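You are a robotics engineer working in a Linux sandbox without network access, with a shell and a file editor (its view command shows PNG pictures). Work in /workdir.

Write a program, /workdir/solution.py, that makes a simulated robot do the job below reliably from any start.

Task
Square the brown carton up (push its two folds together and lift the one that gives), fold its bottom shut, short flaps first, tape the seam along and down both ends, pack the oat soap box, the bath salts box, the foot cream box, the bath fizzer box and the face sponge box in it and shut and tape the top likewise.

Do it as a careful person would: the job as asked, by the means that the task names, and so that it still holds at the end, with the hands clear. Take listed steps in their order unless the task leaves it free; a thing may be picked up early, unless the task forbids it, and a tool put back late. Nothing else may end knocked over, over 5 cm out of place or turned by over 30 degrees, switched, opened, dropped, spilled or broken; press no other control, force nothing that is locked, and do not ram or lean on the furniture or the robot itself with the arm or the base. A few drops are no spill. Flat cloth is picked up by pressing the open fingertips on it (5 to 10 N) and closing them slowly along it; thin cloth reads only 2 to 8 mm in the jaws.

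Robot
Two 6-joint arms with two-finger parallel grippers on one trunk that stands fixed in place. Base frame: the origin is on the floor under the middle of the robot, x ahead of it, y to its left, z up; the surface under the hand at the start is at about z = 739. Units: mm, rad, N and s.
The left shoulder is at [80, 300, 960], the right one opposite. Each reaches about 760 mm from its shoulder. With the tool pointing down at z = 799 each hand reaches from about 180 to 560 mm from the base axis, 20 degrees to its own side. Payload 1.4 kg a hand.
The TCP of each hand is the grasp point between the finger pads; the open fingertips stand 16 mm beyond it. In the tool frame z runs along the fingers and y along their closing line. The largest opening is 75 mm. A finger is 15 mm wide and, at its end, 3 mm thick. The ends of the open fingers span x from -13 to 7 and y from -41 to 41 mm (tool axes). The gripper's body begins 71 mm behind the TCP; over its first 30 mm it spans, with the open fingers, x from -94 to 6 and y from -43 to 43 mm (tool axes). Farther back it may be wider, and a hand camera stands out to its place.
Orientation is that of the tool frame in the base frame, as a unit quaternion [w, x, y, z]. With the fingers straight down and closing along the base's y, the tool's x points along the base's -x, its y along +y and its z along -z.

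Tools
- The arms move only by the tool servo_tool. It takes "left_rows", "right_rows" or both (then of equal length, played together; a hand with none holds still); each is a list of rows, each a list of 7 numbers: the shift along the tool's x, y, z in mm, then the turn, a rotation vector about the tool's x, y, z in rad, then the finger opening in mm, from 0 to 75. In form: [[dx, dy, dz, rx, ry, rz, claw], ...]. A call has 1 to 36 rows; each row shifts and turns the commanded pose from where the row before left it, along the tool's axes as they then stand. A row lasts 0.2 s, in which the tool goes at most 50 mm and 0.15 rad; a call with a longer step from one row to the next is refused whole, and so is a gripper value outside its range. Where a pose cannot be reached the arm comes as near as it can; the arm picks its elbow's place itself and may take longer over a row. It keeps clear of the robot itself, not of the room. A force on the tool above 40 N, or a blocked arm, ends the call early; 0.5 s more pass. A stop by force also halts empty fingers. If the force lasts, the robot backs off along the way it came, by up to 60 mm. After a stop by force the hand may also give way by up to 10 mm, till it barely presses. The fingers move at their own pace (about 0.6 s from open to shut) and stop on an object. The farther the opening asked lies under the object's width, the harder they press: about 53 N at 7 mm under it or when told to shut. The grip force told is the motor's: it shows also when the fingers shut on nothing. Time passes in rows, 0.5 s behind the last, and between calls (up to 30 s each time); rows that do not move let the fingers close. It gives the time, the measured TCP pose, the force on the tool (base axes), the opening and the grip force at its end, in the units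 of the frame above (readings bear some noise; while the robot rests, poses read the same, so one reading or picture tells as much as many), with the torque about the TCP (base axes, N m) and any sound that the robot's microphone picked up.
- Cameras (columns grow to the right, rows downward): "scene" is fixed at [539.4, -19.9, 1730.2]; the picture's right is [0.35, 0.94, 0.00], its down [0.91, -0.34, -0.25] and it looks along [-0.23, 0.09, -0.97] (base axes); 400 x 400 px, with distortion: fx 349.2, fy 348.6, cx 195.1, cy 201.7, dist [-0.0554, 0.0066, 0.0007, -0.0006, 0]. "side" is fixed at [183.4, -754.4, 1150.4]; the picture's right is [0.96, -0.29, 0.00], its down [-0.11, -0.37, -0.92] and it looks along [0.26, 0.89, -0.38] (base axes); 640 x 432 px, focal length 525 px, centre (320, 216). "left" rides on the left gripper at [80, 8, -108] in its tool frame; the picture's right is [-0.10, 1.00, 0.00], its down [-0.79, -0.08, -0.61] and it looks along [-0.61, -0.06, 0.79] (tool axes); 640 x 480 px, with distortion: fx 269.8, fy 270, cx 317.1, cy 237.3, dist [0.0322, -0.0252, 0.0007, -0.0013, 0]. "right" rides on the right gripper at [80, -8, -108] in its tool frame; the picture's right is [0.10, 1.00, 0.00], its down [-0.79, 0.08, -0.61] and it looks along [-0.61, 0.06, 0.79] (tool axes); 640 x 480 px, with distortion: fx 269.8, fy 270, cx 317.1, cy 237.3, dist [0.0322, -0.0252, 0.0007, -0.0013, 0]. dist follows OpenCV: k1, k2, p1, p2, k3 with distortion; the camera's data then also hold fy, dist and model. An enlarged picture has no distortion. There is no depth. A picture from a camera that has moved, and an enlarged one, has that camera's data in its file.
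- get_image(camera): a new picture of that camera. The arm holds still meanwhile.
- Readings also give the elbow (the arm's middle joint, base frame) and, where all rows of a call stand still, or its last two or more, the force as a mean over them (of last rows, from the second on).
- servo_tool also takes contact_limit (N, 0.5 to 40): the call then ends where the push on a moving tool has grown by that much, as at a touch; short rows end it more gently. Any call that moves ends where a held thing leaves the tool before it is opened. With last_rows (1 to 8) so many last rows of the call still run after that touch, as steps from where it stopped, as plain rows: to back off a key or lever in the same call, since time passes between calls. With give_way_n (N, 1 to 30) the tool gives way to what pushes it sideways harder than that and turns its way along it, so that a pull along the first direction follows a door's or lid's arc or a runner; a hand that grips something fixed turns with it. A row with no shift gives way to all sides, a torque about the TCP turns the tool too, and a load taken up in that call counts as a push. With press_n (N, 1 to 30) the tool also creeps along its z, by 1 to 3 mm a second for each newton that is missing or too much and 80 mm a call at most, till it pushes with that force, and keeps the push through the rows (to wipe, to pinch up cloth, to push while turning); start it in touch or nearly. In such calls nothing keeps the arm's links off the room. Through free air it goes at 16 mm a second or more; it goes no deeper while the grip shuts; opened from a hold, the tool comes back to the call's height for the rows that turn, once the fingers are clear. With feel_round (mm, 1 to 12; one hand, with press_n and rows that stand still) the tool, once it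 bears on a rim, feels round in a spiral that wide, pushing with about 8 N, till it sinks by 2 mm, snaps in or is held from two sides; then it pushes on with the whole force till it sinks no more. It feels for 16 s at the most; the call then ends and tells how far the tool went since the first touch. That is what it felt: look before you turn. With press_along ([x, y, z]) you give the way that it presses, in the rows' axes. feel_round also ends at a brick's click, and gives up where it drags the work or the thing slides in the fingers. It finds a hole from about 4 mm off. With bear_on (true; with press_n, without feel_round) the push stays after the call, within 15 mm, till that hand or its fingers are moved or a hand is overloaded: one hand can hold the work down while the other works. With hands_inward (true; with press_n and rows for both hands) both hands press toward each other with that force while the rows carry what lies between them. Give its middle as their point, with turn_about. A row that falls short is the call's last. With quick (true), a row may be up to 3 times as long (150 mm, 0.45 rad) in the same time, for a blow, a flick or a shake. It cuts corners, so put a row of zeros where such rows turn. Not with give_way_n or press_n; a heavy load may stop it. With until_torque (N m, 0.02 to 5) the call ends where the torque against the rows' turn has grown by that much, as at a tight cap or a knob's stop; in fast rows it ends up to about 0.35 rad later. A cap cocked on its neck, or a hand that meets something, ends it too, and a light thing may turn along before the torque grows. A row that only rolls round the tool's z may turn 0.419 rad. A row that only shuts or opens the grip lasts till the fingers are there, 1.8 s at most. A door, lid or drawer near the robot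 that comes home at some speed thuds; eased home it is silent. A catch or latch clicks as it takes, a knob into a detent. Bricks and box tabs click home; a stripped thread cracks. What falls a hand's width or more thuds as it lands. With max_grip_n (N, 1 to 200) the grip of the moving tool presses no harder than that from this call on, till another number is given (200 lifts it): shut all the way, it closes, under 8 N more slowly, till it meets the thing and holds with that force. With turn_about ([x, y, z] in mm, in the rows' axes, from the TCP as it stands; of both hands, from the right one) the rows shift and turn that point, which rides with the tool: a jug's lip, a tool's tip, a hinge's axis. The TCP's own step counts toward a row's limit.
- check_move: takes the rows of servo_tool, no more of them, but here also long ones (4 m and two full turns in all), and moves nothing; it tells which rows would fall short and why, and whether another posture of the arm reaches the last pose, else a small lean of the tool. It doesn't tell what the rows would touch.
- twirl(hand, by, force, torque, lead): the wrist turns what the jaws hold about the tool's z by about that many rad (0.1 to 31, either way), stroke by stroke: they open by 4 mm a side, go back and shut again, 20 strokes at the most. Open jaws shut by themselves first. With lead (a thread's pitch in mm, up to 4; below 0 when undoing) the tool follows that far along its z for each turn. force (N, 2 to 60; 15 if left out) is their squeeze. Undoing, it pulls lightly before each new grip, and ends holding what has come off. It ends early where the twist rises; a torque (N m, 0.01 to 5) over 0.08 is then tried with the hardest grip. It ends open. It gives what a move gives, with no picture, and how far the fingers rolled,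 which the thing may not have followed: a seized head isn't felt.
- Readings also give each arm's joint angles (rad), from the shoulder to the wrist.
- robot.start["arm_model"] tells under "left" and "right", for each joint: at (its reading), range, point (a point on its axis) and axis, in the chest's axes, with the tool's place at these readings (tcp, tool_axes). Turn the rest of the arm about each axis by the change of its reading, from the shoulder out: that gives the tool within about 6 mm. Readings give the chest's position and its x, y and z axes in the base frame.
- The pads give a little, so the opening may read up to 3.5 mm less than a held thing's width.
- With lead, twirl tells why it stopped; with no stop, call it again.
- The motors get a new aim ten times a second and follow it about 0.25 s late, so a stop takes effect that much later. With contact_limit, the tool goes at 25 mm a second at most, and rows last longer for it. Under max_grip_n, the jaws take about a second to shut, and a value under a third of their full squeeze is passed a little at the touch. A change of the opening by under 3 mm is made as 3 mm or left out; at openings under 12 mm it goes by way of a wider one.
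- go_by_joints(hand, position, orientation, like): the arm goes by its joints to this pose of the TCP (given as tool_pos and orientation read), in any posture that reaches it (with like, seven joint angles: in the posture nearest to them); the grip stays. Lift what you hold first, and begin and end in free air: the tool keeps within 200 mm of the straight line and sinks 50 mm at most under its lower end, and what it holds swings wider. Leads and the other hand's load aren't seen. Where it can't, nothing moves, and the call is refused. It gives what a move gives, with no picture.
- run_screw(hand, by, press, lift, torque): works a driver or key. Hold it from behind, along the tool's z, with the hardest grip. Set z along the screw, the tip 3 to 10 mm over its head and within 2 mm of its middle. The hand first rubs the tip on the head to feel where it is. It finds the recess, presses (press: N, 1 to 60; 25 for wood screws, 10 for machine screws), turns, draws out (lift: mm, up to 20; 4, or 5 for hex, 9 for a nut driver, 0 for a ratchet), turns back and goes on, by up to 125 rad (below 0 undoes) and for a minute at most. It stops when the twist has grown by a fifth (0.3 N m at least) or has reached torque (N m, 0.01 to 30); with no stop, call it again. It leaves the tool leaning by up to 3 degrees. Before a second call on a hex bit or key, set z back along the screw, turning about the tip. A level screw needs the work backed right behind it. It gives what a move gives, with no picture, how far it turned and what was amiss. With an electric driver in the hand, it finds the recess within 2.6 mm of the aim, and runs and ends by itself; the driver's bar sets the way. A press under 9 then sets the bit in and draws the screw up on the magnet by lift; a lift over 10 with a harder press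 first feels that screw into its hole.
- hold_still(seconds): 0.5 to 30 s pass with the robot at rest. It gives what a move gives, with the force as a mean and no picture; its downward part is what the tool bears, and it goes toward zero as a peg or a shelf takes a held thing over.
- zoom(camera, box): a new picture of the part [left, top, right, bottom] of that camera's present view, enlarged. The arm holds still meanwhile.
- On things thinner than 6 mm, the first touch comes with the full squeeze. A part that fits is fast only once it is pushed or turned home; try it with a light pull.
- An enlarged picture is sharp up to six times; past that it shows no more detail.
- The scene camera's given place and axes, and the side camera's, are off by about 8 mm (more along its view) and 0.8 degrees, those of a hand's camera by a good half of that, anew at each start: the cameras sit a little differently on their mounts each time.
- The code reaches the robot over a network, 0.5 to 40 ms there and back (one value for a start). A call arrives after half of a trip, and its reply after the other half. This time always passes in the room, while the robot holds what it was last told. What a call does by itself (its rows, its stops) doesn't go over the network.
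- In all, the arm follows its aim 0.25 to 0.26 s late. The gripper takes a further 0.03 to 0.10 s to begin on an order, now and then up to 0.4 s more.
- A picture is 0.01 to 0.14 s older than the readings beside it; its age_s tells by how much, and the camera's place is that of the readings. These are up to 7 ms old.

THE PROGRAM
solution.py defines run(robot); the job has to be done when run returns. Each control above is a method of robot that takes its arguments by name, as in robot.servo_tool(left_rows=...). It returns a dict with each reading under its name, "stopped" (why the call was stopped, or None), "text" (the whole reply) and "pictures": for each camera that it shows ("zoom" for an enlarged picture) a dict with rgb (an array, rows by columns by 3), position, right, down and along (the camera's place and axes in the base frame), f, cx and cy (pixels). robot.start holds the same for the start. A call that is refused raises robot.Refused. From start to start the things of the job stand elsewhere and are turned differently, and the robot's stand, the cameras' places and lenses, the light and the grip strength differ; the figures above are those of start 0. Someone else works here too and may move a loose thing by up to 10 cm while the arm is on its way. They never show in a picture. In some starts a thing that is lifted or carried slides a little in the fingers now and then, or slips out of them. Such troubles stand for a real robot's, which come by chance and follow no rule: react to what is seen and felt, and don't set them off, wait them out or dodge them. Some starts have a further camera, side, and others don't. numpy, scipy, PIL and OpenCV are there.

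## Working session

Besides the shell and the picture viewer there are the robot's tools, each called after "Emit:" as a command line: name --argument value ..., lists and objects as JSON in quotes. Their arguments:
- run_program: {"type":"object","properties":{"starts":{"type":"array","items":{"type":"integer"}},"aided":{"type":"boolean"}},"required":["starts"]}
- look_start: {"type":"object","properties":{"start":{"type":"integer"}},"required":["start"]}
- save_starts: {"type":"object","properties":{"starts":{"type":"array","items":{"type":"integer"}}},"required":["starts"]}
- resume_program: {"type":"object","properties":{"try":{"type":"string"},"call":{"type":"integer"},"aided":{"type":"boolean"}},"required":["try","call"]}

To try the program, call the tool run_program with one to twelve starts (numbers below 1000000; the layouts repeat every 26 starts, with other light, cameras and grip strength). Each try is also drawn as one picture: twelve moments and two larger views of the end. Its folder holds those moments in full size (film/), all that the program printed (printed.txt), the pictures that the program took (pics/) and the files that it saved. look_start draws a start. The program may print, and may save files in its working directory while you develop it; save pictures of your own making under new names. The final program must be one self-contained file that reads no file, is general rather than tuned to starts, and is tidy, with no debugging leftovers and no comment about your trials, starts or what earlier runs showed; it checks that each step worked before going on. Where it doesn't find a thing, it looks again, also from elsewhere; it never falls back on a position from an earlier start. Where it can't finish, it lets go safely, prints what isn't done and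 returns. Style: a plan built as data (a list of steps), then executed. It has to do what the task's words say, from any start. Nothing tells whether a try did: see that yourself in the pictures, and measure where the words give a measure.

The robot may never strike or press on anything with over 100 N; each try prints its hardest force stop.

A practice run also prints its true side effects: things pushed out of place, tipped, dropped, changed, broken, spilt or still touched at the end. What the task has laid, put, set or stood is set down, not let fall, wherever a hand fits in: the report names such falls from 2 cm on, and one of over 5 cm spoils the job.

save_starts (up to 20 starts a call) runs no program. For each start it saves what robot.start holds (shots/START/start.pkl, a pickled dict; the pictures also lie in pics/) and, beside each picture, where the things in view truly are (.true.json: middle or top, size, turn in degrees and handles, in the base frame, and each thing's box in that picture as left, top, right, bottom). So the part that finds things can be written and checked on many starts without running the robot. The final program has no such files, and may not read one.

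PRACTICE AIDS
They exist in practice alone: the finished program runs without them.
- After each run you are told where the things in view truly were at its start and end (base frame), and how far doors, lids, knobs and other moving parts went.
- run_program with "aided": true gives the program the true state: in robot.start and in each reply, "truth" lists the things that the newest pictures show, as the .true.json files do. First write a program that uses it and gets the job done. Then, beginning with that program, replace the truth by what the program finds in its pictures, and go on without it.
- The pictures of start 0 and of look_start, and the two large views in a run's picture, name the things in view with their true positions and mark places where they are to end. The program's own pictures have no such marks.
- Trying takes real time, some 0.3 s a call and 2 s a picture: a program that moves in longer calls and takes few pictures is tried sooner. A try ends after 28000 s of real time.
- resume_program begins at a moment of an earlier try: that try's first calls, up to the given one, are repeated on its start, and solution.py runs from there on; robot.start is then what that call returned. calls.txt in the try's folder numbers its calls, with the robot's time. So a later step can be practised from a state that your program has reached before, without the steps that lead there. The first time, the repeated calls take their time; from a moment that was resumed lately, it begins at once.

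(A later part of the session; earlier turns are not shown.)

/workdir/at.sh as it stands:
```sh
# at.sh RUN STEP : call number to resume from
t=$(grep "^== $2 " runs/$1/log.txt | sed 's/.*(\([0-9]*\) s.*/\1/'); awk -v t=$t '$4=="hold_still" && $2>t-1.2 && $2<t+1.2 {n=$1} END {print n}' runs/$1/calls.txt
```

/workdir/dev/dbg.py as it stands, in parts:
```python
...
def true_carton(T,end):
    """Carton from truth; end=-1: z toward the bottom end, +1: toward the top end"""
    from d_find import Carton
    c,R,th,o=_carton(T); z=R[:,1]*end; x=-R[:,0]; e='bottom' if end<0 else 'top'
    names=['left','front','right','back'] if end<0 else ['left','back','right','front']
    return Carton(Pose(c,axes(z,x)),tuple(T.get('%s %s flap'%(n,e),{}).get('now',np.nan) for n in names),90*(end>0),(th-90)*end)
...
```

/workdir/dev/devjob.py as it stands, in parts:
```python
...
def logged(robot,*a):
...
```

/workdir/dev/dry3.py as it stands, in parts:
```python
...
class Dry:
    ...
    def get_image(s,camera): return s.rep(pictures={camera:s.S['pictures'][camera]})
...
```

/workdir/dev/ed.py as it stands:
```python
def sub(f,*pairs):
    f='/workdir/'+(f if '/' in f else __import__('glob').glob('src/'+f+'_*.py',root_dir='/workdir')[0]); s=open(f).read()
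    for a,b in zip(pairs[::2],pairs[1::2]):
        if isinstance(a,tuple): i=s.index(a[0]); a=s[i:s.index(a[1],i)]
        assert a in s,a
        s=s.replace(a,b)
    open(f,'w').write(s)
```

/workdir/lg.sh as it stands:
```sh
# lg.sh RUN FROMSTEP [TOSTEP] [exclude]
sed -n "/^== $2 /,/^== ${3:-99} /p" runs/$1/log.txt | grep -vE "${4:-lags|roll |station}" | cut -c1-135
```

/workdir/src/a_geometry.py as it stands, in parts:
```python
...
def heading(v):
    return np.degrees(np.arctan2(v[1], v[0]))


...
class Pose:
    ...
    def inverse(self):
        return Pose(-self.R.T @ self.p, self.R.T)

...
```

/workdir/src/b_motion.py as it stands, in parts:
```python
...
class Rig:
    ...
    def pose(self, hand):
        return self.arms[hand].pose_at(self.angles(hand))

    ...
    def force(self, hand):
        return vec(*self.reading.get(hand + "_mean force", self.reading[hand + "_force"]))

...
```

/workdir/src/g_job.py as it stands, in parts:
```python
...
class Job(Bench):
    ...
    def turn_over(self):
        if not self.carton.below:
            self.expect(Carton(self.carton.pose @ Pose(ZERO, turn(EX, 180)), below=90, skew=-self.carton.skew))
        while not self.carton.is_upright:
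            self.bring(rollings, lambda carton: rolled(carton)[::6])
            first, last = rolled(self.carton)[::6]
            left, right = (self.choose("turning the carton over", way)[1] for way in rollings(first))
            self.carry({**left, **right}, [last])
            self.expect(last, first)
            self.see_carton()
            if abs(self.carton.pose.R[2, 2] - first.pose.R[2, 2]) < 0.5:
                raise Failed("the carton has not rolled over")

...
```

Emit:
run_program --starts '[0,2,5,7,14,17,19,20,21,23]' --aided true

```text
start 0: the program ran to its end; ended at 2028 s after 1036 calls; force stops 0; side effects: none; picture: runs/089_start0/film.png
truly, at the start (base frame, mm): brown carton middle [398.0, -30.0, 741.0], turned -106.0 degrees; oat soap box middle [334.0, 368.0, 762.0], turned -111.0 degrees; brown carton inside top [355.0, -18.0, 818.0], turned -106.0 degrees; bath salts box middle [418.0, 337.0, 765.0], turned -106.0 degrees; foot cream box middle [344.0, 260.0, 762.0], turned 163.0 degrees; bath fizzer box middle [274.0, 200.0, 766.0], turned 157.0 degrees; face sponge box middle [359.0, 172.0, 761.0], turned 166.0 degrees; gift tray middle [348.0, 273.0, 746.0], turned 161.0 degrees; brown carton left bottom flap middle [326.0, 27.0, 748.0], turned to 0.0 degrees (shut 90.0, open 0.0); brown carton front bottom flap middle [313.0, -6.0, 741.0], turned to 0.0 degrees (shut 90.0, open 0.0); brown carton back bottom flap middle [272.0, -151.0, 750.0], turned to 0.0 degrees (shut 90.0, open 0.0); brown carton left wall middle [408.0, 4.0, 748.0], turned to 2.0 degrees (shut 90.0, open 0.0); brown carton right bottom flap middle [267.0, -185.0, 744.0], turned to -0.0 degrees (shut 90.0, open 0.0); brown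 carton back wall middle [358.0, -174.0, 750.0], turned to 178.0 degrees (shut 90.0, open 0.0); brown carton right wall middle [348.0, -208.0, 744.0], turned to 2.0 degrees (shut 90.0, open 0.0); brown carton left top flap middle [489.0, -19.0, 748.0], turned to 0.0 degrees (shut 90.0, open 0.0)
truly, at the end (base frame, mm): brown carton middle [439.0, -182.0, 792.0], turned 137.0 degrees; oat soap box middle [526.0, -91.0, 762.0], turned -43.0 degrees; brown carton inside top [492.0, -126.0, 747.0], turned 137.0 degrees; bath salts box middle [457.0, -162.0, 765.0], turned 137.0 degrees; foot cream box middle [490.0, -121.0, 762.0], turned -43.0 degrees; bath fizzer box middle [508.0, -100.0, 798.0], turned -132.0 degrees; face sponge box middle [464.0, -151.0, 799.0], turned -43.0 degrees; gift tray middle [339.0, 291.0, 746.0], turned 167.0 degrees; brown carton front top flap middle [465.0, -155.0, 842.0], turned to 90.2 degrees (shut 90.0, open 0.0); brown carton right top flap middle [437.0, -74.0, 838.0], turned to 90.0 degrees (shut 90.0, open 0.0); brown carton left top flap middle [543.0, -176.0, 838.0], turned to 90.0 degrees (shut 90.0, open 0.0); brown carton right wall middle [408.0, -48.0, 792.0], turned to 88.1 degrees (shut 90.0, open 0.0); red tape gun middle [460.0, -404.0, 775.0], turned -7.0 degrees; brown carton back top flap middle [515.0, -95.0, 842.0], turned to 90.3 degrees (shut 90.0, open 0.0); tape tray middle [466.0, -402.0, 746.0], turned -99.0 degrees; brown carton front bottom flap middle [465.0, -155.0, 741.0], turned to 90.0 degrees (shut 90.0, open 0.0)
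truly, parts that move: brown carton left bottom flap turns from 90 (shut) to 0 (open) degrees: 0 at the start, 0 to 145.3 on the way, 89.7 at the end; brown carton front bottom flap turns from 90 (shut) to 0 (open) degrees: 0 at the start, -0.6 to 90.3 on the way, 90 at the end; brown carton back bottom flap turns from 90 (shut) to 0 (open) degrees: 0 at the start, -2.6 to 90.3 on the way, 90 at the end; brown carton left wall turns from 90 (shut) to 0 (open) degrees: 2 at the start, 2 to 135 on the way, 88.1 at the end; brown carton right bottom flap turns from 90 (shut) to 0 (open) degrees: -0 at the start, -0.6 to 147 on the way, 89.7 at the end; brown carton back wall turns from 90 (shut) to 0 (open) degrees: 178 at the start, 45 to 178 on the way, 91.9 at the end; brown carton right wall turns from 90 (shut) to 0 (open) degrees: 2 at the start, 2 to 135 on the way, 88.1 at the end; brown carton left top flap turns from 90 (shut) to 0 (open) degrees: 0 at the start, 0 to 143.1 on the way, 90 at the end
[7] the fingertips have slipped
[9] the bath salts box has slipped from the fingers
[11] the gap between the boxes is too narrow
last step 18

start 2: the program ran to its end; ended at 1571 s after 614 calls; force stops 0; side effects: none; picture: runs/089_start2/film.png
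truly, at the start (base frame, mm): oat soap box middle [415.0, 304.0, 756.0], turned -89.0 degrees; brown carton inside top [429.0, -89.0, 811.0], turned -86.0 degrees; bath salts box middle [505.0, 306.0, 759.0], turned -84.0 degrees; foot cream box middle [465.0, 207.0, 756.0], turned -175.0 degrees; bath fizzer box middle [422.0, 125.0, 760.0], turned 179.0 degrees; face sponge box middle [512.0, 131.0, 755.0], turned -172.0 degrees; brown carton left bottom flap middle [386.0, -57.0, 741.0], turned to 0.0 degrees (shut 90.0, open 0.0); brown carton front bottom flap middle [385.0, -92.0, 735.0], turned to 0.0 degrees (shut 90.0, open 0.0); brown carton left wall middle [471.0, -51.0, 741.0], turned to 2.0 degrees (shut 90.0, open 0.0); brown carton back bottom flap middle [396.0, -242.0, 744.0], turned to 0.0 degrees (shut 90.0, open 0.0); gift tray middle [464.0, 221.0, 739.0], turned -177.0 degrees; brown carton right bottom flap middle [403.0, -277.0, 737.0], turned to -0.0 degrees (shut 90.0, open 0.0); brown carton back wall middle [485.0, -235.0, 744.0], turned to 178.0 degrees (shut 90.0, open 0.0); brown carton left top flap middle [556.0, -44.0, 741.0], turned to 0.0 degrees (shut 90.0, open 0.0); brown carton front top flap middle [562.0, -79.0, 735.0], turned to 0.0 degrees (shut 90.0, open 0.0); brown carton right wall middle [488.0, -270.0, 737.0], turned to 2.0 degrees (shut 90.0, open 0.0)
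truly, at the end (base frame, mm): brown carton middle [549.0, -33.0, 735.0], turned -90.0 degrees; oat soap box middle [415.0, 304.0, 756.0], turned -89.0 degrees; brown carton inside top [504.0, -33.0, 811.0], turned -90.0 degrees; bath salts box middle [505.0, 306.0, 759.0], turned -84.0 degrees; foot cream box middle [465.0, 207.0, 756.0], turned -175.0 degrees; bath fizzer box middle [422.0, 139.0, 760.0], turned -179.0 degrees; face sponge box middle [512.0, 132.0, 755.0], turned -173.0 degrees; brown carton back bottom flap middle [498.0, -35.0, 850.0], turned to 90.1 degrees (shut 90.0, open 0.0); brown carton left bottom flap middle [502.0, 40.0, 811.0], turned to 89.8 degrees (shut 90.0, open 0.0); brown carton back wall middle [549.0, -34.0, 888.0], turned to 90.7 degrees (shut 90.0, open 0.0); brown carton front bottom flap middle [498.0, -33.0, 773.0], turned to 90.1 degrees (shut 90.0, open 0.0); brown carton right bottom flap middle [502.0, -107.0, 812.0], turned to 89.8 degrees (shut 90.0, open 0.0); brown carton left wall middle [548.0, 78.0, 812.0], turned to 89.3 degrees (shut 90.0, open 0.0); brown carton back top flap middle [638.0, -34.0, 888.0], turned to 1.2 degrees (shut 90.0, open 0.0); brown carton right wall middle [549.0, -145.0, 812.0], turned to 89.3 degrees (shut 90.0, open 0.0); gift tray middle [464.0, 221.0, 739.0], turned -177.0 degrees
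truly, parts that move: brown carton left bottom flap turns from 90 (shut) to 0 (open) degrees: 0 at the start, 0 to 145.3 on the way, 89.8 at the end; brown carton front bottom flap turns from 90 (shut) to 0 (open) degrees: 0 at the start, -0.6 to 90.3 on the way, 90.1 at the end; brown carton left wall turns from 90 (shut) to 0 (open) degrees: 2 at the start, 2 to 135 on the way, 89.3 at the end; brown carton back bottom flap turns from 90 (shut) to 0 (open) degrees: 0 at the start, -1.8 to 90.3 on the way, 90.1 at the end; brown carton right bottom flap turns from 90 (shut) to 0 (open) degrees: -0 at the start, -0.3 to 143.7 on the way, 89.8 at the end; brown carton back wall turns from 90 (shut) to 0 (open) degrees: 178 at the start, 45 to 178 on the way, 90.7 at the end; brown carton left top flap turns from 90 (shut) to 0 (open) degrees: 0 at the start, 0 to 10.5 on the way, 1.4 at the end; brown carton front top flap turns from 90 (shut) to 0 (open) degrees: 0 at the start, -0.2 to 1.5 on the way, 0 at the end
[7] the carton has not rolled over
[7] the fingertips have slipped
[7] the fingertips have slipped
[8] the carton is not to be seen
[8] the carton is not to be seen
[8] the carton is not to be seen
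[8] the carton is not to be seen
[8] STOPPED
last step 8

start 5: the program ran to its end; ended at 1994 s after 1029 calls; force stops 0; side effects: none; picture: runs/089_start5/film.png
truly, at the start (base frame, mm): brown carton middle [472.0, 63.0, 737.0], turned -86.0 degrees; oat soap box middle [619.0, 340.0, 758.0], turned 129.0 degrees; brown carton inside top [428.0, 60.0, 813.0], turned -86.0 degrees; bath salts box middle [550.0, 282.0, 761.0], turned 134.0 degrees; foot cream box middle [520.0, 385.0, 758.0], turned 43.0 degrees; bath fizzer box middle [502.0, 476.0, 762.0], turned 37.0 degrees; face sponge box middle [436.0, 415.0, 757.0], turned 46.0 degrees; brown carton front bottom flap middle [383.0, 56.0, 737.0], turned to 0.0 degrees (shut 90.0, open 0.0); brown carton left bottom flap middle [385.0, 92.0, 743.0], turned to 0.0 degrees (shut 90.0, open 0.0); brown carton back bottom flap middle [394.0, -93.0, 746.0], turned to 0.0 degrees (shut 90.0, open 0.0); brown carton right bottom flap middle [401.0, -128.0, 739.0], turned to -0.0 degrees (shut 90.0, open 0.0); brown carton left wall middle [469.0, 98.0, 743.0], turned to 2.0 degrees (shut 90.0, open 0.0); brown carton back wall middle [483.0, -87.0, 746.0], turned to 178.0 degrees (shut 90.0, open 0.0); gift tray middle [529.0, 374.0, 741.0], turned 41.0 degrees; brown carton right wall middle [486.0, -122.0, 739.0], turned to 2.0 degrees (shut 90.0, open 0.0); brown carton left top flap middle [554.0, 104.0, 743.0], turned to 0.0 degrees (shut 90.0, open 0.0)
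truly, at the end (base frame, mm): brown carton middle [571.0, 81.0, 787.0], turned -33.0 degrees; oat soap box middle [500.0, -23.0, 758.0], turned -33.0 degrees; brown carton inside top [530.0, 17.0, 743.0], turned -33.0 degrees; bath salts box middle [554.0, 60.0, 761.0], turned 147.0 degrees; foot cream box middle [526.0, 13.0, 758.0], turned 147.0 degrees; bath fizzer box middle [509.0, -15.0, 794.0], turned -125.0 degrees; face sponge box middle [547.0, 46.0, 795.0], turned -33.0 degrees; brown carton left wall middle [436.0, 78.0, 787.0], turned to 89.8 degrees (shut 90.0, open 0.0); brown carton left top flap middle [468.0, 57.0, 834.0], turned to 90.0 degrees (shut 90.0, open 0.0); gift tray middle [529.0, 375.0, 741.0], turned 41.0 degrees; brown carton back wall middle [488.0, -48.0, 787.0], turned to 90.2 degrees (shut 90.0, open 0.0); brown carton back top flap middle [509.0, -16.0, 838.0], turned to 90.3 degrees (shut 90.0, open 0.0); brown carton front top flap middle [551.0, 49.0, 838.0], turned to 90.3 degrees (shut 90.0, open 0.0); brown carton left bottom flap middle [468.0, 57.0, 740.0], turned to 89.7 degrees (shut 90.0, open 0.0)
truly, parts that move: brown carton front bottom flap turns from 90 (shut) to 0 (open) degrees: 0 at the start, -0.8 to 90.3 on the way, 90 at the end; brown carton left bottom flap turns from 90 (shut) to 0 (open) degrees: 0 at the start, 0 to 143.7 on the way, 89.7 at the end; brown carton back bottom flap turns from 90 (shut) to 0 (open) degrees: 0 at the start, -5 to 90.3 on the way, 90 at the end; brown carton right bottom flap turns from 90 (shut) to 0 (open) degrees: -0 at the start, -0.6 to 146.1 on the way, 89.7 at the end; brown carton left wall turns from 90 (shut) to 0 (open) degrees: 2 at the start, 2 to 135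 on the way, 89.8 at the end; brown carton back wall turns from 90 (shut) to 0 (open) degrees: 178 at the start, 45 to 178 on the way, 90.2 at the end; brown carton right wall turns from 90 (shut) to 0 (open) degrees: 2 at the start, 2 to 135 on the way, 89.8 at the end; brown carton left top flap turns from 90 (shut) to 0 (open) degrees: 0 at the start, 0 to 145.9 on the way, 90 at the end
[5] a long flap has not been folded
[10] the oat soap box has slipped from the fingers
[11] the gap between the boxes is too narrow
[14] the bath fizzer box does not show in the carton
last step 18

start 7: the program ran to its end; ended at 1983 s after 991 calls; force stops 0; side effects: none; picture: runs/089_start7/film.png
truly, at the start (base frame, mm): brown carton middle [414.0, 0.0, 737.0], turned -120.0 degrees; oat soap box middle [435.0, 366.0, 759.0], turned -66.0 degrees; brown carton inside top [376.0, 22.0, 814.0], turned -120.0 degrees; bath salts box middle [517.0, 404.0, 762.0], turned -61.0 degrees; foot cream box middle [520.0, 297.0, 759.0], turned -152.0 degrees; bath fizzer box middle [514.0, 205.0, 763.0], turned -158.0 degrees; face sponge box middle [594.0, 247.0, 758.0], turned -149.0 degrees; gift tray middle [513.0, 310.0, 742.0], turned -154.0 degrees; brown carton back bottom flap middle [263.0, -87.0, 747.0], turned to 0.0 degrees (shut 90.0, open 0.0); brown carton front bottom flap middle [337.0, 44.0, 737.0], turned to 0.0 degrees (shut 90.0, open 0.0); brown carton left bottom flap middle [358.0, 72.0, 744.0], turned to 0.0 degrees (shut 90.0, open 0.0); brown carton right bottom flap middle [249.0, -119.0, 740.0], turned to -0.0 degrees (shut 90.0, open 0.0); brown carton back wall middle [340.0, -130.0, 747.0], turned to 178.0 degrees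 (shut 90.0, open 0.0); brown carton left wall middle [432.0, 30.0, 744.0], turned to 2.0 degrees (shut 90.0, open 0.0); brown carton right wall middle [323.0, -161.0, 740.0], turned to 2.0 degrees (shut 90.0, open 0.0); brown carton back top flap middle [418.0, -174.0, 747.0], turned to 0.0 degrees (shut 90.0, open 0.0)
truly, at the end (base frame, mm): brown carton middle [444.0, -156.0, 788.0], turned 139.0 degrees; oat soap box middle [466.0, -134.0, 759.0], turned 138.0 degrees; brown carton inside top [494.0, -98.0, 743.0], turned 139.0 degrees; bath salts box middle [527.0, -64.0, 762.0], turned 139.0 degrees; foot cream box middle [496.0, -100.0, 759.0], turned -41.0 degrees; bath fizzer box middle [477.0, -122.0, 795.0], turned -40.0 degrees; face sponge box middle [519.0, -72.0, 796.0], turned -41.0 degrees; brown carton front top flap middle [469.0, -127.0, 839.0], turned to 90.3 degrees (shut 90.0, open 0.0); brown carton right top flap middle [439.0, -49.0, 835.0], turned to 90.1 degrees (shut 90.0, open 0.0); red tape gun middle [428.0, -449.0, 772.0], turned 0.0 degrees; tape tray middle [434.0, -446.0, 742.0], turned -93.0 degrees; brown carton left top flap middle [550.0, -146.0, 835.0], turned to 90.2 degrees (shut 90.0, open 0.0); brown carton right wall middle [410.0, -24.0, 788.0], turned to 89.6 degrees (shut 90.0, open 0.0); gift tray middle [514.0, 310.0, 742.0], turned -154.0 degrees; brown carton back top flap middle [519.0, -68.0, 839.0], turned to 90.3 degrees (shut 90.0, open 0.0); brown carton right bottom flap middle [439.0, -49.0, 741.0], turned to 89.7 degrees (shut 90.0, open 0.0)
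truly, parts that move: brown carton back bottom flap turns from 90 (shut) to 0 (open) degrees: 0 at the start, -3.9 to 90.3 on the way, 90 at the end; brown carton front bottom flap turns from 90 (shut) to 0 (open) degrees: 0 at the start, 0 to 90.3 on the way, 90 at the end; brown carton left bottom flap turns from 90 (shut) to 0 (open) degrees: 0 at the start, 0 to 143.7 on the way, 89.7 at the end; brown carton right bottom flap turns from 90 (shut) to 0 (open) degrees: -0 at the start, -0 to 146.4 on the way, 89.7 at the end; brown carton back wall turns from 90 (shut) to 0 (open) degrees: 178 at the start, 45 to 178 on the way, 90.4 at the end; brown carton left wall turns from 90 (shut) to 0 (open) degrees: 2 at the start, 2 to 135 on the way, 89.6 at the end; brown carton right wall turns from 90 (shut) to 0 (open) degrees: 2 at the start, 2 to 135 on the way, 89.6 at the end; brown carton back top flap turns from 90 (shut) to 0 (open) degrees: 0 at the start, -1.6 to 90.4 on the way, 90.3 at the end
[12] the fingers have missed the foot cream box
last step 18

start 14: the program ran to its end; ended at 1927 s after 977 calls; force stops 1, the hardest at 40 N; side effects: none; picture: runs/089_start14/film.png
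truly, at the start (base frame, mm): brown carton middle [392.0, -91.0, 745.0], turned -93.0 degrees; oat soap box middle [350.0, 125.0, 766.0], turned 14.0 degrees; brown carton inside top [347.0, -88.0, 822.0], turned -93.0 degrees; bath salts box middle [326.0, 212.0, 769.0], turned 19.0 degrees; foot cream box middle [432.0, 196.0, 766.0], turned -72.0 degrees; bath fizzer box middle [522.0, 174.0, 770.0], turned -78.0 degrees; face sponge box middle [494.0, 260.0, 765.0], turned -69.0 degrees; brown carton left bottom flap middle [309.0, -51.0, 751.0], turned to 0.0 degrees (shut 90.0, open 0.0); brown carton front bottom flap middle [303.0, -86.0, 745.0], turned to 0.0 degrees (shut 90.0, open 0.0); brown carton left wall middle [394.0, -56.0, 751.0], turned to 2.0 degrees (shut 90.0, open 0.0); brown carton back bottom flap middle [295.0, -236.0, 754.0], turned to 0.0 degrees (shut 90.0, open 0.0); brown carton back wall middle [383.0, -241.0, 754.0], turned to 178.0 degrees (shut 90.0, open 0.0); brown carton left top flap middle [479.0, -61.0, 751.0], turned to 0.0 degrees (shut 90.0, open 0.0); brown carton front top flap middle [481.0, -96.0, 745.0], turned to 0.0 degrees (shut 90.0, open 0.0); gift tray middle [419.0, 192.0, 750.0], turned -74.0 degrees; brown carton right bottom flap middle [296.0, -271.0, 748.0], turned to -0.0 degrees (shut 90.0, open 0.0)
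truly, at the end (base frame, mm): brown carton middle [533.0, -81.0, 796.0], turned -48.0 degrees; oat soap box middle [440.0, -166.0, 766.0], turned -48.0 degrees; brown carton inside top [476.0, -133.0, 751.0], turned -48.0 degrees; bath salts box middle [513.0, -100.0, 769.0], turned -48.0 degrees; foot cream box middle [477.0, -133.0, 766.0], turned -48.0 degrees; bath fizzer box middle [455.0, -154.0, 802.0], turned -139.0 degrees; face sponge box middle [502.0, -106.0, 803.0], turned -48.0 degrees; brown carton back top flap middle [448.0, -160.0, 846.0], turned to 90.3 degrees (shut 90.0, open 0.0); brown carton back wall middle [420.0, -185.0, 796.0], turned to 90.3 degrees (shut 90.0, open 0.0); brown carton left top flap middle [427.0, -79.0, 842.0], turned to 90.0 degrees (shut 90.0, open 0.0); brown carton right top flap middle [526.0, -188.0, 842.0], turned to 90.0 degrees (shut 90.0, open 0.0); red tape gun middle [387.0, -477.0, 779.0], turned -1.0 degrees; gift tray middle [419.0, 192.0, 750.0], turned -74.0 degrees; tape tray middle [379.0, -476.0, 750.0], turned -93.0 degrees; brown carton left wall middle [401.0, -51.0, 796.0], turned to 89.7 degrees (shut 90.0, open 0.0); brown carton front top flap middle [505.0, -107.0, 846.0], turned to 90.3 degrees (shut 90.0, open 0.0)
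truly, parts that move: brown carton left bottom flap turns from 90 (shut) to 0 (open) degrees: 0 at the start, 0 to 145 on the way, 89.7 at the end; brown carton front bottom flap turns from 90 (shut) to 0 (open) degrees: 0 at the start, 0 to 90.3 on the way, 90 at the end; brown carton left wall turns from 90 (shut) to 0 (open) degrees: 2 at the start, 2 to 135 on the way, 89.7 at the end; brown carton back bottom flap turns from 90 (shut) to 0 (open) degrees: 0 at the start, -3.8 to 90.3 on the way, 90 at the end; brown carton back wall turns from 90 (shut) to 0 (open) degrees: 178 at the start, 45 to 178 on the way, 90.3 at the end; brown carton left top flap turns from 90 (shut) to 0 (open) degrees: 0 at the start, -0.2 to 142.6 on the way, 90 at the end; brown carton front top flap turns from 90 (shut) to 0 (open) degrees: 0 at the start, -0.2 to 90.3 on the way, 90.3 at the end; brown carton right bottom flap turns from 90 (shut) to 0 (open) degrees: -0 at the start, -0.5 to 143.4 on the way, 89.7 at the end
[7] the fingertips have slipped
[7] the fingertips have slipped
[7] the fingertips have slipped
[8] stopped in row 3 (right hand): the force on the tool passed its limit 
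last step 18

start 17: the program ran to its end; ended at 1984 s after 1020 calls; force stops 0; side effects: none; picture: runs/089_start17/film.png
truly, at the start (base frame, mm): brown carton middle [501.0, 172.0, 735.0], turned -55.0 degrees; oat soap box middle [420.0, 455.0, 756.0], turned -150.0 degrees; brown carton inside top [464.0, 147.0, 812.0], turned -55.0 degrees; bath salts box middle [466.0, 377.0, 759.0], turned -145.0 degrees; foot cream box middle [360.0, 365.0, 756.0], turned 124.0 degrees; bath fizzer box middle [267.0, 362.0, 760.0], turned 118.0 degrees; face sponge box middle [316.0, 286.0, 755.0], turned 127.0 degrees; gift tray middle [372.0, 372.0, 740.0], turned 122.0 degrees; brown carton left bottom flap middle [411.0, 153.0, 741.0], turned to 0.0 degrees (shut 90.0, open 0.0); brown carton front bottom flap middle [428.0, 122.0, 735.0], turned to 0.0 degrees (shut 90.0, open 0.0); brown carton back bottom flap middle [513.0, -2.0, 744.0], turned to 0.0 degrees (shut 90.0, open 0.0); brown carton right bottom flap middle [536.0, -28.0, 737.0], turned to -0.0 degrees (shut 90.0, open 0.0); brown carton left wall middle [481.0, 201.0, 741.0], turned to 2.0 degrees (shut 90.0, open 0.0); brown carton back wall middle [586.0, 49.0, 744.0], turned to 178.0 degrees (shut 90.0, open 0.0); brown carton right wall middle [606.0, 20.0, 737.0], turned to 2.0 degrees (shut 90.0, open 0.0); brown carton left top flap middle [551.0, 249.0, 741.0], turned to 0.0 degrees (shut 90.0, open 0.0)
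truly, at the end (base frame, mm): brown carton middle [565.0, 125.0, 785.0], turned -29.0 degrees; oat soap box middle [502.0, 16.0, 756.0], turned 151.0 degrees; brown carton inside top [528.0, 57.0, 741.0], turned -29.0 degrees; bath salts box middle [552.0, 101.0, 759.0], turned 151.0 degrees; foot cream box middle [526.0, 57.0, 756.0], turned 151.0 degrees; bath fizzer box middle [512.0, 32.0, 792.0], turned 151.0 degrees; face sponge box middle [545.0, 90.0, 793.0], turned 61.0 degrees; gift tray middle [372.0, 372.0, 740.0], turned 122.0 degrees; brown carton left top flap middle [464.0, 93.0, 832.0], turned to 90.0 degrees (shut 90.0, open 0.0); brown carton left wall middle [430.0, 111.0, 785.0], turned to 89.9 degrees (shut 90.0, open 0.0); brown carton front top flap middle [547.0, 91.0, 836.0], turned to 90.3 degrees (shut 90.0, open 0.0); brown carton left bottom flap middle [464.0, 93.0, 739.0], turned to 89.7 degrees (shut 90.0, open 0.0); brown carton back top flap middle [510.0, 23.0, 836.0], turned to 90.3 degrees (shut 90.0, open 0.0)
truly, parts that move: brown carton left bottom flap turns from 90 (shut) to 0 (open) degrees: 0 at the start, 0 to 143.3 on the way, 89.7 at the end; brown carton front bottom flap turns from 90 (shut) to 0 (open) degrees: 0 at the start, -0.5 to 90.3 on the way, 90 at the end; brown carton back bottom flap turns from 90 (shut) to 0 (open) degrees: 0 at the start, -6.3 to 90.3 on the way, 90 at the end; brown carton right bottom flap turns from 90 (shut) to 0 (open) degrees: -0 at the start, -0 to 143.1 on the way, 89.7 at the end; brown carton left wall turns from 90 (shut) to 0 (open) degrees: 2 at the start, 2 to 135 on the way, 89.9 at the end; brown carton back wall turns from 90 (shut) to 0 (open) degrees: 178 at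 the start, 45 to 178 on the way, 90.1 at the end; brown carton right wall turns from 90 (shut) to 0 (open) degrees: 2 at the start, 2 to 135 on the way, 89.9 at the end; brown carton left top flap turns from 90 (shut) to 0 (open) degrees: 0 at the start, 0 to 145.9 on the way, 90 at the end
[17] the tape is missing in 4 places
[17] the tape is missing in 3 places
[17] stopped in row 8 (right hand): the arm was blocked; the commanded pose
[17] the tape gun is not to be seen
[17] STOPPED
last step 17

start 19: the program ran to its end; ended at 1298 s after 700 calls; force stops 0; side effects: none; picture: runs/089_start19/film.png
truly, at the start (base frame, mm): brown carton middle [419.0, 148.0, 742.0], turned -47.0 degrees; oat soap box middle [163.0, 467.0, 763.0], turned -53.0 degrees; brown carton inside top [387.0, 118.0, 818.0], turned -47.0 degrees; bath salts box middle [235.0, 521.0, 766.0], turned -48.0 degrees; foot cream box middle [260.0, 417.0, 763.0], turned -139.0 degrees; bath fizzer box middle [274.0, 326.0, 767.0], turned -145.0 degrees; face sponge box middle [343.0, 384.0, 762.0], turned -136.0 degrees; brown carton left bottom flap middle [333.0, 116.0, 748.0], turned to 0.0 degrees (shut 90.0, open 0.0); brown carton front bottom flap middle [354.0, 88.0, 742.0], turned to 0.0 degrees (shut 90.0, open 0.0); gift tray middle [251.0, 428.0, 746.0], turned -141.0 degrees; brown carton back bottom flap middle [457.0, -22.0, 751.0], turned to 0.0 degrees (shut 90.0, open 0.0); brown carton left wall middle [395.0, 174.0, 748.0], turned to 2.0 degrees (shut 90.0, open 0.0); brown carton right bottom flap middle [483.0, -45.0, 744.0], turned to -0.0 degrees (shut 90.0, open 0.0); brown carton back wall middle [522.0, 39.0, 751.0], turned to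 178.0 degrees (shut 90.0, open 0.0); brown carton left top flap middle [458.0, 232.0, 748.0], turned to 0.0 degrees (shut 90.0, open 0.0); brown carton front top flap middle [484.0, 209.0, 742.0], turned to 0.0 degrees (shut 90.0, open 0.0)
truly, at the end (base frame, mm): brown carton middle [580.0, 104.0, 792.0], turned -101.0 degrees; oat soap box middle [163.0, 467.0, 763.0], turned -53.0 degrees; brown carton inside top [505.0, 119.0, 748.0], turned -101.0 degrees; bath salts box middle [542.0, 110.0, 766.0], turned -101.0 degrees; foot cream box middle [260.0, 417.0, 763.0], turned -139.0 degrees; bath fizzer box middle [274.0, 326.0, 767.0], turned -145.0 degrees; face sponge box middle [343.0, 384.0, 762.0], turned -136.0 degrees; brown carton back top flap middle [430.0, 133.0, 881.0], turned to 1.0 degrees (shut 90.0, open 0.0); brown carton back wall middle [429.0, 133.0, 792.0], turned to 90.4 degrees (shut 90.0, open 0.0); brown carton right top flap middle [483.0, 9.0, 877.0], turned to -0.0 degrees (shut 90.0, open 0.0); brown carton right wall middle [483.0, 9.0, 792.0], turned to 89.6 degrees (shut 90.0, open 0.0); brown carton back bottom flap middle [467.0, 126.0, 742.0], turned to 90.1 degrees (shut 90.0, open 0.0); brown carton right bottom flap middle [490.0, 46.0, 745.0], turned to 89.8 degrees (shut 90.0, open 0.0); brown carton left top flap middle [527.0, 228.0, 877.0], turned to -0.0 degrees (shut 90.0, open 0.0); brown carton front top flap middle [580.0, 104.0, 881.0], turned to 0.6 degrees (shut 90.0, open 0.0); brown carton left wall middle [527.0, 228.0, 792.0], turned to 89.6 degrees (shut 90.0, open 0.0)
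truly, parts that move: brown carton left bottom flap turns from 90 (shut) to 0 (open) degrees: 0 at the start, 0 to 144 on the way, 89.8 at the end; brown carton front bottom flap turns from 90 (shut) to 0 (open) degrees: 0 at the start, -2.7 to 90.3 on the way, 90.1 at the end; brown carton back bottom flap turns from 90 (shut) to 0 (open) degrees: 0 at the start, -3.5 to 90.3 on the way, 90.1 at the end; brown carton left wall turns from 90 (shut) to 0 (open) degrees: 2 at the start, 2 to 109 on the way, 89.6 at the end; brown carton right bottom flap turns from 90 (shut) to 0 (open) degrees: -0 at the start, -0.3 to 143.6 on the way, 89.8 at the end; brown carton back wall turns from 90 (shut) to 0 (open) degrees: 178 at the start, 45 to 178 on the way, 90.4 at the end; brown carton left top flap turns from 90 (shut) to 0 (open) degrees: 0 at the start, 0 to 0 on the way, -0 at the end; brown carton front top flap turns from 90 (shut) to 0 (open) degrees: 0 at the start, -0.7 to 1.8 on the way, 0.6 at the end
[6] the tape gun has slipped from the fingers
[10] the left hand has met something on its way
[10] the oat soap box is not to be seen
[10] the oat soap box is not to be seen
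[10] the oat soap box is not to be seen
[10] STOPPED
last step 10

start 20: the program ran to its end; ended at 2039 s after 1008 calls; force stops 0; side effects: none; picture: runs/089_start20/film.png
truly, at the start (base frame, mm): oat soap box middle [422.0, 99.0, 769.0], turned 14.0 degrees; brown carton inside top [381.0, -104.0, 824.0], turned -111.0 degrees; bath salts box middle [399.0, 186.0, 772.0], turned 19.0 degrees; foot cream box middle [505.0, 170.0, 769.0], turned -72.0 degrees; bath fizzer box middle [594.0, 148.0, 773.0], turned -78.0 degrees; face sponge box middle [567.0, 234.0, 768.0], turned -69.0 degrees; brown carton front bottom flap middle [340.0, -88.0, 748.0], turned to 0.0 degrees (shut 90.0, open 0.0); brown carton left bottom flap middle [356.0, -57.0, 754.0], turned to 0.0 degrees (shut 90.0, open 0.0); brown carton back bottom flap middle [286.0, -228.0, 757.0], turned to 0.0 degrees (shut 90.0, open 0.0); brown carton left wall middle [435.0, -88.0, 754.0], turned to 2.0 degrees (shut 90.0, open 0.0); brown carton back wall middle [369.0, -260.0, 757.0], turned to 178.0 degrees (shut 90.0, open 0.0); brown carton right bottom flap middle [277.0, -262.0, 750.0], turned to -0.0 degrees (shut 90.0, open 0.0); brown carton right wall middle [356.0, -293.0, 750.0], turned to 2.0 degrees (shut 90.0, open 0.0); gift tray middle [491.0, 166.0, 752.0], turned -74.0 degrees; brown carton left top flap middle [515.0, -118.0, 754.0], turned to 0.0 degrees (shut 90.0, open 0.0); brown carton front top flap middle [506.0, -153.0, 748.0], turned to 0.0 degrees (shut 90.0, open 0.0)
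truly, at the end (base frame, mm): brown carton middle [549.0, -46.0, 798.0], turned -45.0 degrees; oat soap box middle [460.0, -135.0, 769.0], turned -45.0 degrees; brown carton inside top [495.0, -101.0, 754.0], turned -45.0 degrees; bath salts box middle [527.0, -63.0, 772.0], turned -45.0 degrees; foot cream box middle [495.0, -101.0, 769.0], turned -44.0 degrees; bath fizzer box middle [474.0, -123.0, 805.0], turned 47.0 degrees; face sponge box middle [519.0, -74.0, 806.0], turned -45.0 degrees; brown carton back top flap middle [470.0, -130.0, 849.0], turned to 90.3 degrees (shut 90.0, open 0.0); brown carton back wall middle [443.0, -157.0, 798.0], turned to 91.1 degrees (shut 90.0, open 0.0); brown carton left top flap middle [444.0, -49.0, 845.0], turned to 90.0 degrees (shut 90.0, open 0.0); red tape gun middle [353.0, -517.0, 782.0], turned -10.0 degrees; brown carton right top flap middle [548.0, -154.0, 845.0], turned to 90.0 degrees (shut 90.0, open 0.0); tape tray middle [365.0, -515.0, 752.0], turned -104.0 degrees; brown carton left wall middle [416.0, -23.0, 798.0], turned to 88.9 degrees (shut 90.0, open 0.0); brown carton front top flap middle [522.0, -73.0, 849.0], turned to 90.3 degrees (shut 90.0, open 0.0); brown carton back bottom flap middle [470.0, -130.0, 748.0], turned to 90.0 degrees (shut 90.0, open 0.0)
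truly, parts that move: brown carton front bottom flap turns from 90 (shut) to 0 (open) degrees: 0 at the start, 0 to 90.3 on the way, 90 at the end; brown carton left bottom flap turns from 90 (shut) to 0 (open) degrees: 0 at the start, -0.1 to 144.8 on the way, 89.7 at the end; brown carton back bottom flap turns from 90 (shut) to 0 (open) degrees: 0 at the start, -2.6 to 90.3 on the way, 90 at the end; brown carton left wall turns from 90 (shut) to 0 (open) degrees: 2 at the start, 2 to 135 on the way, 88.9 at the end; brown carton back wall turns from 90 (shut) to 0 (open) degrees: 178 at the start, 45 to 178 on the way, 91.1 at the end; brown carton right bottom flap turns from 90 (shut) to 0 (open) degrees: -0 at the start, -0 to 144 on the way, 89.7 at the end; brown carton right wall turns from 90 (shut) to 0 (open) degrees: 2 at the start, 2 to 135 on the way, 88.9 at the end; brown carton left top flap turns from 90 (shut) to 0 (open) degrees: 0 at the start, 0 to 142.8 on the way, 90 at the end
[10] the left hand has met something on its way
[16] the fingertips have slipped
last step 18

start 21: the program ran to its end; ended at 912 s after 432 calls; force stops 0; side effects: parcel left is still touched; picture: runs/089_start21/film.png
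truly, at the start (base frame, mm): brown carton middle [403.0, -55.0, 749.0], turned -81.0 degrees; oat soap box middle [566.0, 184.0, 770.0], turned 112.0 degrees; brown carton inside top [359.0, -62.0, 825.0], turned -81.0 degrees; bath salts box middle [483.0, 150.0, 773.0], turned 117.0 degrees; foot cream box middle [485.0, 257.0, 770.0], turned 26.0 degrees; bath fizzer box middle [496.0, 349.0, 774.0], turned 20.0 degrees; face sponge box middle [414.0, 311.0, 769.0], turned 29.0 degrees; brown carton left bottom flap middle [314.0, -33.0, 755.0], turned to 0.0 degrees (shut 90.0, open 0.0); brown carton front bottom flap middle [315.0, -68.0, 749.0], turned to 0.0 degrees (shut 90.0, open 0.0); brown carton left wall middle [398.0, -20.0, 755.0], turned to 2.0 degrees (shut 90.0, open 0.0); brown carton back bottom flap middle [338.0, -216.0, 758.0], turned to 0.0 degrees (shut 90.0, open 0.0); brown carton right bottom flap middle [347.0, -250.0, 751.0], turned to -0.0 degrees (shut 90.0, open 0.0); brown carton back wall middle [425.0, -203.0, 758.0], turned to 178.0 degrees (shut 90.0, open 0.0); gift tray middle [491.0, 244.0, 753.0], turned 24.0 degrees; brown carton left top flap middle [482.0, -8.0, 755.0], turned to 0.0 degrees (shut 90.0, open 0.0); brown carton front top flap middle [491.0, -42.0, 749.0], turned to 0.0 degrees (shut 90.0, open 0.0)
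truly, at the end (base frame, mm): brown carton middle [412.0, -159.0, 873.0], turned -81.0 degrees; oat soap box middle [566.0, 184.0, 770.0], turned 112.0 degrees; brown carton inside top [488.0, -147.0, 918.0], turned -81.0 degrees; bath salts box middle [483.0, 150.0, 773.0], turned 117.0 degrees; foot cream box middle [485.0, 257.0, 770.0], turned 26.0 degrees; bath fizzer box middle [496.0, 349.0, 774.0], turned 20.0 degrees; face sponge box middle [414.0, 311.0, 769.0], turned 29.0 degrees; brown carton left wall middle [470.0, -36.0, 873.0], turned to 89.9 degrees (shut 90.0, open 0.0); brown carton left bottom flap middle [476.0, -74.0, 920.0], turned to 89.9 degrees (shut 90.0, open 0.0); brown carton right wall middle [506.0, -257.0, 873.0], turned to 89.9 degrees (shut 90.0, open 0.0); brown carton right bottom flap middle [500.0, -219.0, 920.0], turned to 89.9 degrees (shut 90.0, open 0.0); brown carton front bottom flap middle [450.0, -153.0, 924.0], turned to 90.2 degrees (shut 90.0, open 0.0); brown carton left top flap middle [470.0, -36.0, 788.0], turned to -0.0 degrees (shut 90.0, open 0.0); brown carton front top flap middle [412.0, -159.0, 784.0], turned to 0.7 degrees (shut 90.0, open 0.0); brown carton right top flap middle [506.0, -257.0, 788.0], turned to 0.0 degrees (shut 90.0, open 0.0); brown carton back bottom flap middle [526.0, -140.0, 924.0], turned to 90.2 degrees (shut 90.0, open 0.0)
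truly, parts that move: brown carton left bottom flap turns from 90 (shut) to 0 (open) degrees: 0 at the start, 0 to 145.1 on the way, 89.9 at the end; brown carton front bottom flap turns from 90 (shut) to 0 (open) degrees: 0 at the start, -0.7 to 90.3 on the way, 90.2 at the end; brown carton left wall turns from 90 (shut) to 0 (open) degrees: 2 at the start, 2 to 135 on the way, 89.9 at the end; brown carton back bottom flap turns from 90 (shut) to 0 (open) degrees: 0 at the start, -1.6 to 90.3 on the way, 90.2 at the end; brown carton right bottom flap turns from 90 (shut) to 0 (open) degrees: -0 at the start, -0 to 143.4 on the way, 89.9 at the end; brown carton back wall turns from 90 (shut) to 0 (open) degrees: 178 at the start, 45 to 178 on the way, 90.1 at the end; brown carton left top flap turns from 90 (shut) to 0 (open) degrees: 0 at the start, 0 to 0 on the way, -0 at the end; brown carton front top flap turns from 90 (shut) to 0 (open) degrees: 0 at the start, -0.6 to 1.6 on the way, 0.7 at the end
[7] the fingertips have slipped
[7] the fingertips have slipped
[7] the fingertips have slipped
[7] the fingertips have slipped
[7] STOPPED
last step 7

start 23: the program ran to its end; ended at 844 s after 414 calls; force stops 0; side effects: none; picture: runs/089_start23/film.png
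truly, at the start (base frame, mm): brown carton middle [461.0, 232.0, 732.0], turned -47.0 degrees; oat soap box middle [254.0, 366.0, 753.0], turned 23.0 degrees; brown carton inside top [429.0, 202.0, 809.0], turned -47.0 degrees; bath salts box middle [217.0, 448.0, 756.0], turned 28.0 degrees; foot cream box middle [324.0, 449.0, 753.0], turned -63.0 degrees; bath fizzer box middle [416.0, 441.0, 757.0], turned -69.0 degrees; face sponge box middle [376.0, 522.0, 752.0], turned -60.0 degrees; gift tray middle [311.0, 443.0, 737.0], turned -65.0 degrees; brown carton front bottom flap middle [397.0, 172.0, 732.0], turned to 0.0 degrees (shut 90.0, open 0.0); brown carton left bottom flap middle [375.0, 200.0, 738.0], turned to 0.0 degrees (shut 90.0, open 0.0); brown carton left wall middle [437.0, 258.0, 738.0], turned to 2.0 degrees (shut 90.0, open 0.0); brown carton back bottom flap middle [499.0, 62.0, 741.0], turned to 0.0 degrees (shut 90.0, open 0.0); brown carton left top flap middle [499.0, 316.0, 738.0], turned to 0.0 degrees (shut 90.0, open 0.0); brown carton right bottom flap middle [526.0, 40.0, 735.0], turned to -0.0 degrees (shut 90.0, open 0.0); brown carton front top flap middle [526.0, 293.0, 732.0], turned to 0.0 degrees (shut 90.0, open 0.0); brown carton back wall middle [564.0, 123.0, 741.0], turned to 178.0 degrees (shut 90.0, open 0.0)
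truly, at the end (base frame, mm): brown carton middle [469.0, 12.0, 857.0], turned -20.0 degrees; oat soap box middle [254.0, 366.0, 753.0], turned 23.0 degrees; brown carton inside top [496.0, 84.0, 901.0], turned -20.0 degrees; bath salts box middle [217.0, 448.0, 756.0], turned 28.0 degrees; foot cream box middle [324.0, 449.0, 753.0], turned -63.0 degrees; bath fizzer box middle [413.0, 448.0, 757.0], turned -63.0 degrees; face sponge box middle [376.0, 522.0, 752.0], turned -60.0 degrees; brown carton left wall middle [392.0, 123.0, 857.0], turned to 88.9 degrees (shut 90.0, open 0.0); brown carton left bottom flap middle [428.0, 109.0, 905.0], turned to 87.6 degrees (shut 90.0, open 0.0); red tape gun middle [632.0, -278.0, 771.0], turned -58.0 degrees; brown carton back bottom flap middle [516.0, 130.0, 934.0], turned to 46.0 degrees (shut 90.0, open 0.0); brown carton left top flap middle [392.0, 123.0, 772.0], turned to 0.0 degrees (shut 90.0, open 0.0); gift tray middle [311.0, 443.0, 737.0], turned -65.0 degrees; brown carton front bottom flap middle [479.0, 38.0, 934.0], turned to 46.0 degrees (shut 90.0, open 0.0); brown carton back wall middle [525.0, 156.0, 857.0], turned to 91.1 degrees (shut 90.0, open 0.0); brown carton back top flap middle [525.0, 156.0, 768.0], turned to -0.2 degrees (shut 90.0, open 0.0)
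truly, parts that move: brown carton front bottom flap turns from 90 (shut) to 0 (open) degrees: 0 at the start, 0 to 90.3 on the way, 46 at the end; brown carton left bottom flap turns from 90 (shut) to 0 (open) degrees: 0 at the start, 0 to 143.7 on the way, 87.6 at the end; brown carton left wall turns from 90 (shut) to 0 (open) degrees: 2 at the start, 2 to 104.7 on the way, 88.9 at the end; brown carton back bottom flap turns from 90 (shut) to 0 (open) degrees: 0 at the start, -1.6 to 90.3 on the way, 46 at the end; brown carton left top flap turns from 90 (shut) to 0 (open) degrees: 0 at the start, 0 to 0 on the way, 0 at the end; brown carton right bottom flap turns from 90 (shut) to 0 (open) degrees: -0 at the start, -0 to 145 on the way, 87.6 at the end; brown carton front top flap turns from 90 (shut) to 0 (open) degrees: 0 at the start, 0 to 1.4 on the way, 1.1 at the end; brown carton back wall turns from 90 (shut) to 0 (open) degrees: 178 at the start, 45 to 178 on the way, 91.1 at the end
[6] the tape gun is not to be seen
[6] the tape gun is not to be seen
[6] the tape gun is not to be seen
[6] the tape gun is not to be seen
[6] STOPPED
last step 6
```

```bash
cd /workdir && for s in 0 2 5 7 14 17 19 20 21; do echo "-- $s"; sh lg.sh 089_start$s 7 8 'station|==|lags' | sed 's/turning the carton over/T/; s/turn the carton over: the//; s/saw carton//; s/ sk.*//; s/F\[[-0-9 ]*\]//g; s/ th[0-9].*//; s/\[6[0-9, ]*\]$//; s/^  slide \([0-9.]*\).*((/slide ((/' | tr -s ' ' | tr '\n' ';' | cut -c1-900; echo; done
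```

```text
-- 0
slide ((-75 40 45) (75 40 0)))) ; 398,-114 az116;slide ((0 10 45) (75 25 30)))) ; fingertips have slipped; tips [ 98.9 -19. -59.2] [-86.3 -94.3 -43.6] ;#390 L e[ 5 -15 18] w0 R e[-16 15 3] w0 c[ 419 -129 866] az107 w-89; 420,-133 az107;slide ((0 10 45) (0 25 45)))) ; 365,-165 az98; T 0.36 (0 10 45) ; T 0.06 (0 25 30) ; 558,-139 az94;slide ((0 10 45) (0 25 30)))) ; 397,-151 az89; T 0.49 (0 10 55) ; T 0.33 (0 25 30) ; 528,-151 az84;

-- 2
slide ((0 55 55) (0 10 45)))) ; 469,-90 az132;slide ((0 10 45) (75 40 45)))) ; 437,-110 az108; T 0.54 (0 10 45) ; T 0.35 (0 55 55) ; 590,-54 az105; carton has not rolled over; tips [ 199.6 -119.3 -185.3] [ -77.6 -206. -190.3] ;#364 L e[ 1 0 -3] w75 R e[ 1 0 -1] w75 c[589 -54 785] az105 w89; 591,-53 az105;slide ((0 10 45) (0 55 45)))) ; 454,-78 az95; T 0.42 (0 25 45) ; T 0.27 (0 40 55) ; fingertips have slipped; tips [104.9 -26.6 -69.5] [-104.5 -28.9 -62.9] ;#404 L e[ -2 -13 9] w0 R e[-8 11 3] w0 c[455 -75 785] az93 w89; 459,-74 az91; T 0.37 (0 25 55) ; T 0.37 (0 40 55) ; fingertips have slipped; tips [102.2 9.7 -87.5] [-100. 8.5 -87.3] ;#425 L e[-10 -15 5] w0 R e[-12 17 5] w0 c[491 -70 785] az91 w89; 493,-69 az91;slide ((0 10 45) (0 10 30)))) ; NOTHING 45; 456,-69 az87; T 0.39 (0 40 30) ; T 0.38 (0 40 30) ; 577,-70 az87;slide ((0 25 30) (0 25 30)))) ; 503,-68 az87; T 0.42 (0 40 30) ; T 0

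-- 5
slide ((0 55 55) (0 10 45)))) ; 481,-45 az133;slide ((0 10 45) (75 40 45)))) ; 460,-40 az110; T 0.36 (0 10 45) ; T 0.22 (0 55 55) ; 648,32 az111;slide ((0 10 45) (75 55 30)))) ; 528,-25 az104; T 0.46 (0 25 30) ; T 0.37 (0 55 45) ; 651,7 az103;

-- 7
slide ((-75 40 45) (75 10 30)))) ; 424,1 az124;slide ((0 10 45) (75 25 30)))) ; 430,8 az84;slide ((0 10 30) (0 10 45)))) ; 372,9 az85; T 0.28 (0 25 45) ; T 0.27 (0 10 45) ; 571,-9 az86;slide ((0 25 30) (0 10 45)))) ; 425,-9 az86; T 0.44 (0 25 30) ; T 0.41 (0 10 45) ; 549,-19 az86;

-- 14
slide ((0 10 45) (75 40 45)))) ; 401,-107 az111;slide ((0 10 45) (75 25 30)))) ; fingertips have slipped; tips [ 86.5 -36.8 -58.2] [-100. -108.7 -49.8] ;#358 L e[ -1 -17 17] w0 R e[-8 17 9] w0 c[ 423 -142 870] az102 w-89; 422,-141 az102;slide ((0 10 45) (75 10 30)))) ; fingertips have slipped; tips [108.5 -52.9 -51.3] [-90.7 -99.5 -50.7] ;#380 L e[ -2 -14 10] w0 R e[-5 15 10] w0 c[ 431 -157 870] az90 w-89; 429,-156 az91;slide ((0 10 45) (0 10 30)))) ; 329,-148 az87; T 0.27 (0 10 55) ; T 0.21 (0 10 30) ; fingertips have slipped; tips [ 99.4 50.4 -104.6] [ -92.5 54.9 -105. ] ;#419 L e[ -9 -17 11] w0 R e[-3 25 12] w0 c[ 411 -142 822] az82 w0; 410,-140 az83;slide ((0 10 45) (0 10 30)))) ; 382,-140 az86; T 0.46 (0 25 30) ; T 0.37 (0 10 45) ; 499,-147 az83;

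-- 17
slide ((-75 40 45) (0 10 45)))) ; 493,53 az133;slide ((0 10 45) (0 55 55)))) ; 468,54 az107; T 0.38 (0 25 30) ; T 0.29 (0 55 45) ; 658,116 az108;slide ((0 25 30) (75 55 30)))) ; 559,129 az101; T 0.25 (0 40 30) ; T 0.21 (0 55 30) ; 687,152 az101;

-- 19
slide ((0 55 55) (0 10 45)))) ; 462,9 az137;slide ((-75 10 30) (75 40 45)))) ; 434,3 az111; T 0.36 (0 10 45) ; T 0.35 (0 55 45) ; 618,79 az112;slide ((0 10 45) (0 55 45)))) ; 469,43 az107; T 0.55 (0 10 45) ; T 0.41 (0 40 45) ; 590,81 az105;

-- 20
slide ((0 10 45) (75 40 45)))) ; 334,-215 az95; T 0.19 (0 10 45) ; T 0.23 (0 25 30) ; 534,-198 az94;slide ((0 10 45) (0 25 30)))) ; 421,-200 az83; T 0.46 (0 40 30) ; T 0.36 (0 25 45) ; 544,-214 az84;

-- 21
slide ((-75 40 45) (75 40 0)))) ; 423,-70 az114;slide ((0 10 45) (75 25 30)))) ; fingertips have slipped; tips [ 82.1 -42.5 -61.1] [-107. -96.3 -42.8] ;#358 L e[ 4 -17 20] w0 R e[-19 15 2] w0 c[452 -99 873] az109 w-89; 450,-102 az109;slide ((0 10 45) (75 25 30)))) ; fingertips have slipped; tips [ 92.9 -46.3 -57.1] [-98.6 -93.3 -43.3] ;#381 L e[ 4 -18 16] w0 R e[-17 15 2] w0 c[ 472 -125 873] az103 w-89; 470,-127 az104;slide ((0 10 45) (75 25 30)))) ; fingertips have slipped; tips [106. -53.2 -53.3] [-89.7 -91.7 -42.2] ;#404 L e[ 1 -17 12] w0 R e[-15 15 1] w0 c[ 485 -137 873] az99 w-89; 484,-140 az99;slide ((0 10 45) (75 25 30)))) ; fingertips have slipped; tips [107.3 -72.6 -56. ] [ -89.3 -100.6 -42.3] ;#427 L e[ 1 -19 15] w0 R e[-16 15 1] w0 c[ 488 -147 873] az99 w-89;STOPPED;
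```

```bash
cd /workdir && cat > /tmp/e.py <<'E'
import sys; sys.path.insert(0,'/workdir/dev')
from ed import sub
sub('b','''            if max(map(norm, lags.values())) > 45''','''            getattr(type(self), "spy", lambda *a: 0)(self, aims)  # DEV
            if max(map(norm, lags.values())) > 45''')
E
python3 /tmp/e.py; sh at.sh 089_start21 7; cat > solution.py <<'E'
import sys; sys.path.insert(0,'/workdir/dev')
from devjob import *
def spy(rig,aims):
    rig.robot.get_image(camera='scene'); c=true_carton(rig.robot.T,-1).pose
    I=lambda v:','.join('%d'%round(x) for x in v)
    print('   c',I(c.p),'az%d'%heading(c.R[:,0]),'tilt',I(np.degrees(c.R[2,:2])),*['| %s tip %s lag %s F %s'%(h[0],I(c.inverse()@(rig.pose(h)@TIP)),I(rig.lag(h,aims[h])@c.R),I(rig.force(h)@c.R)) for h in SIDE])
Rig.spy=spy
def run(robot): logged(robot,0,-1,1)
E
```

```text
330
```

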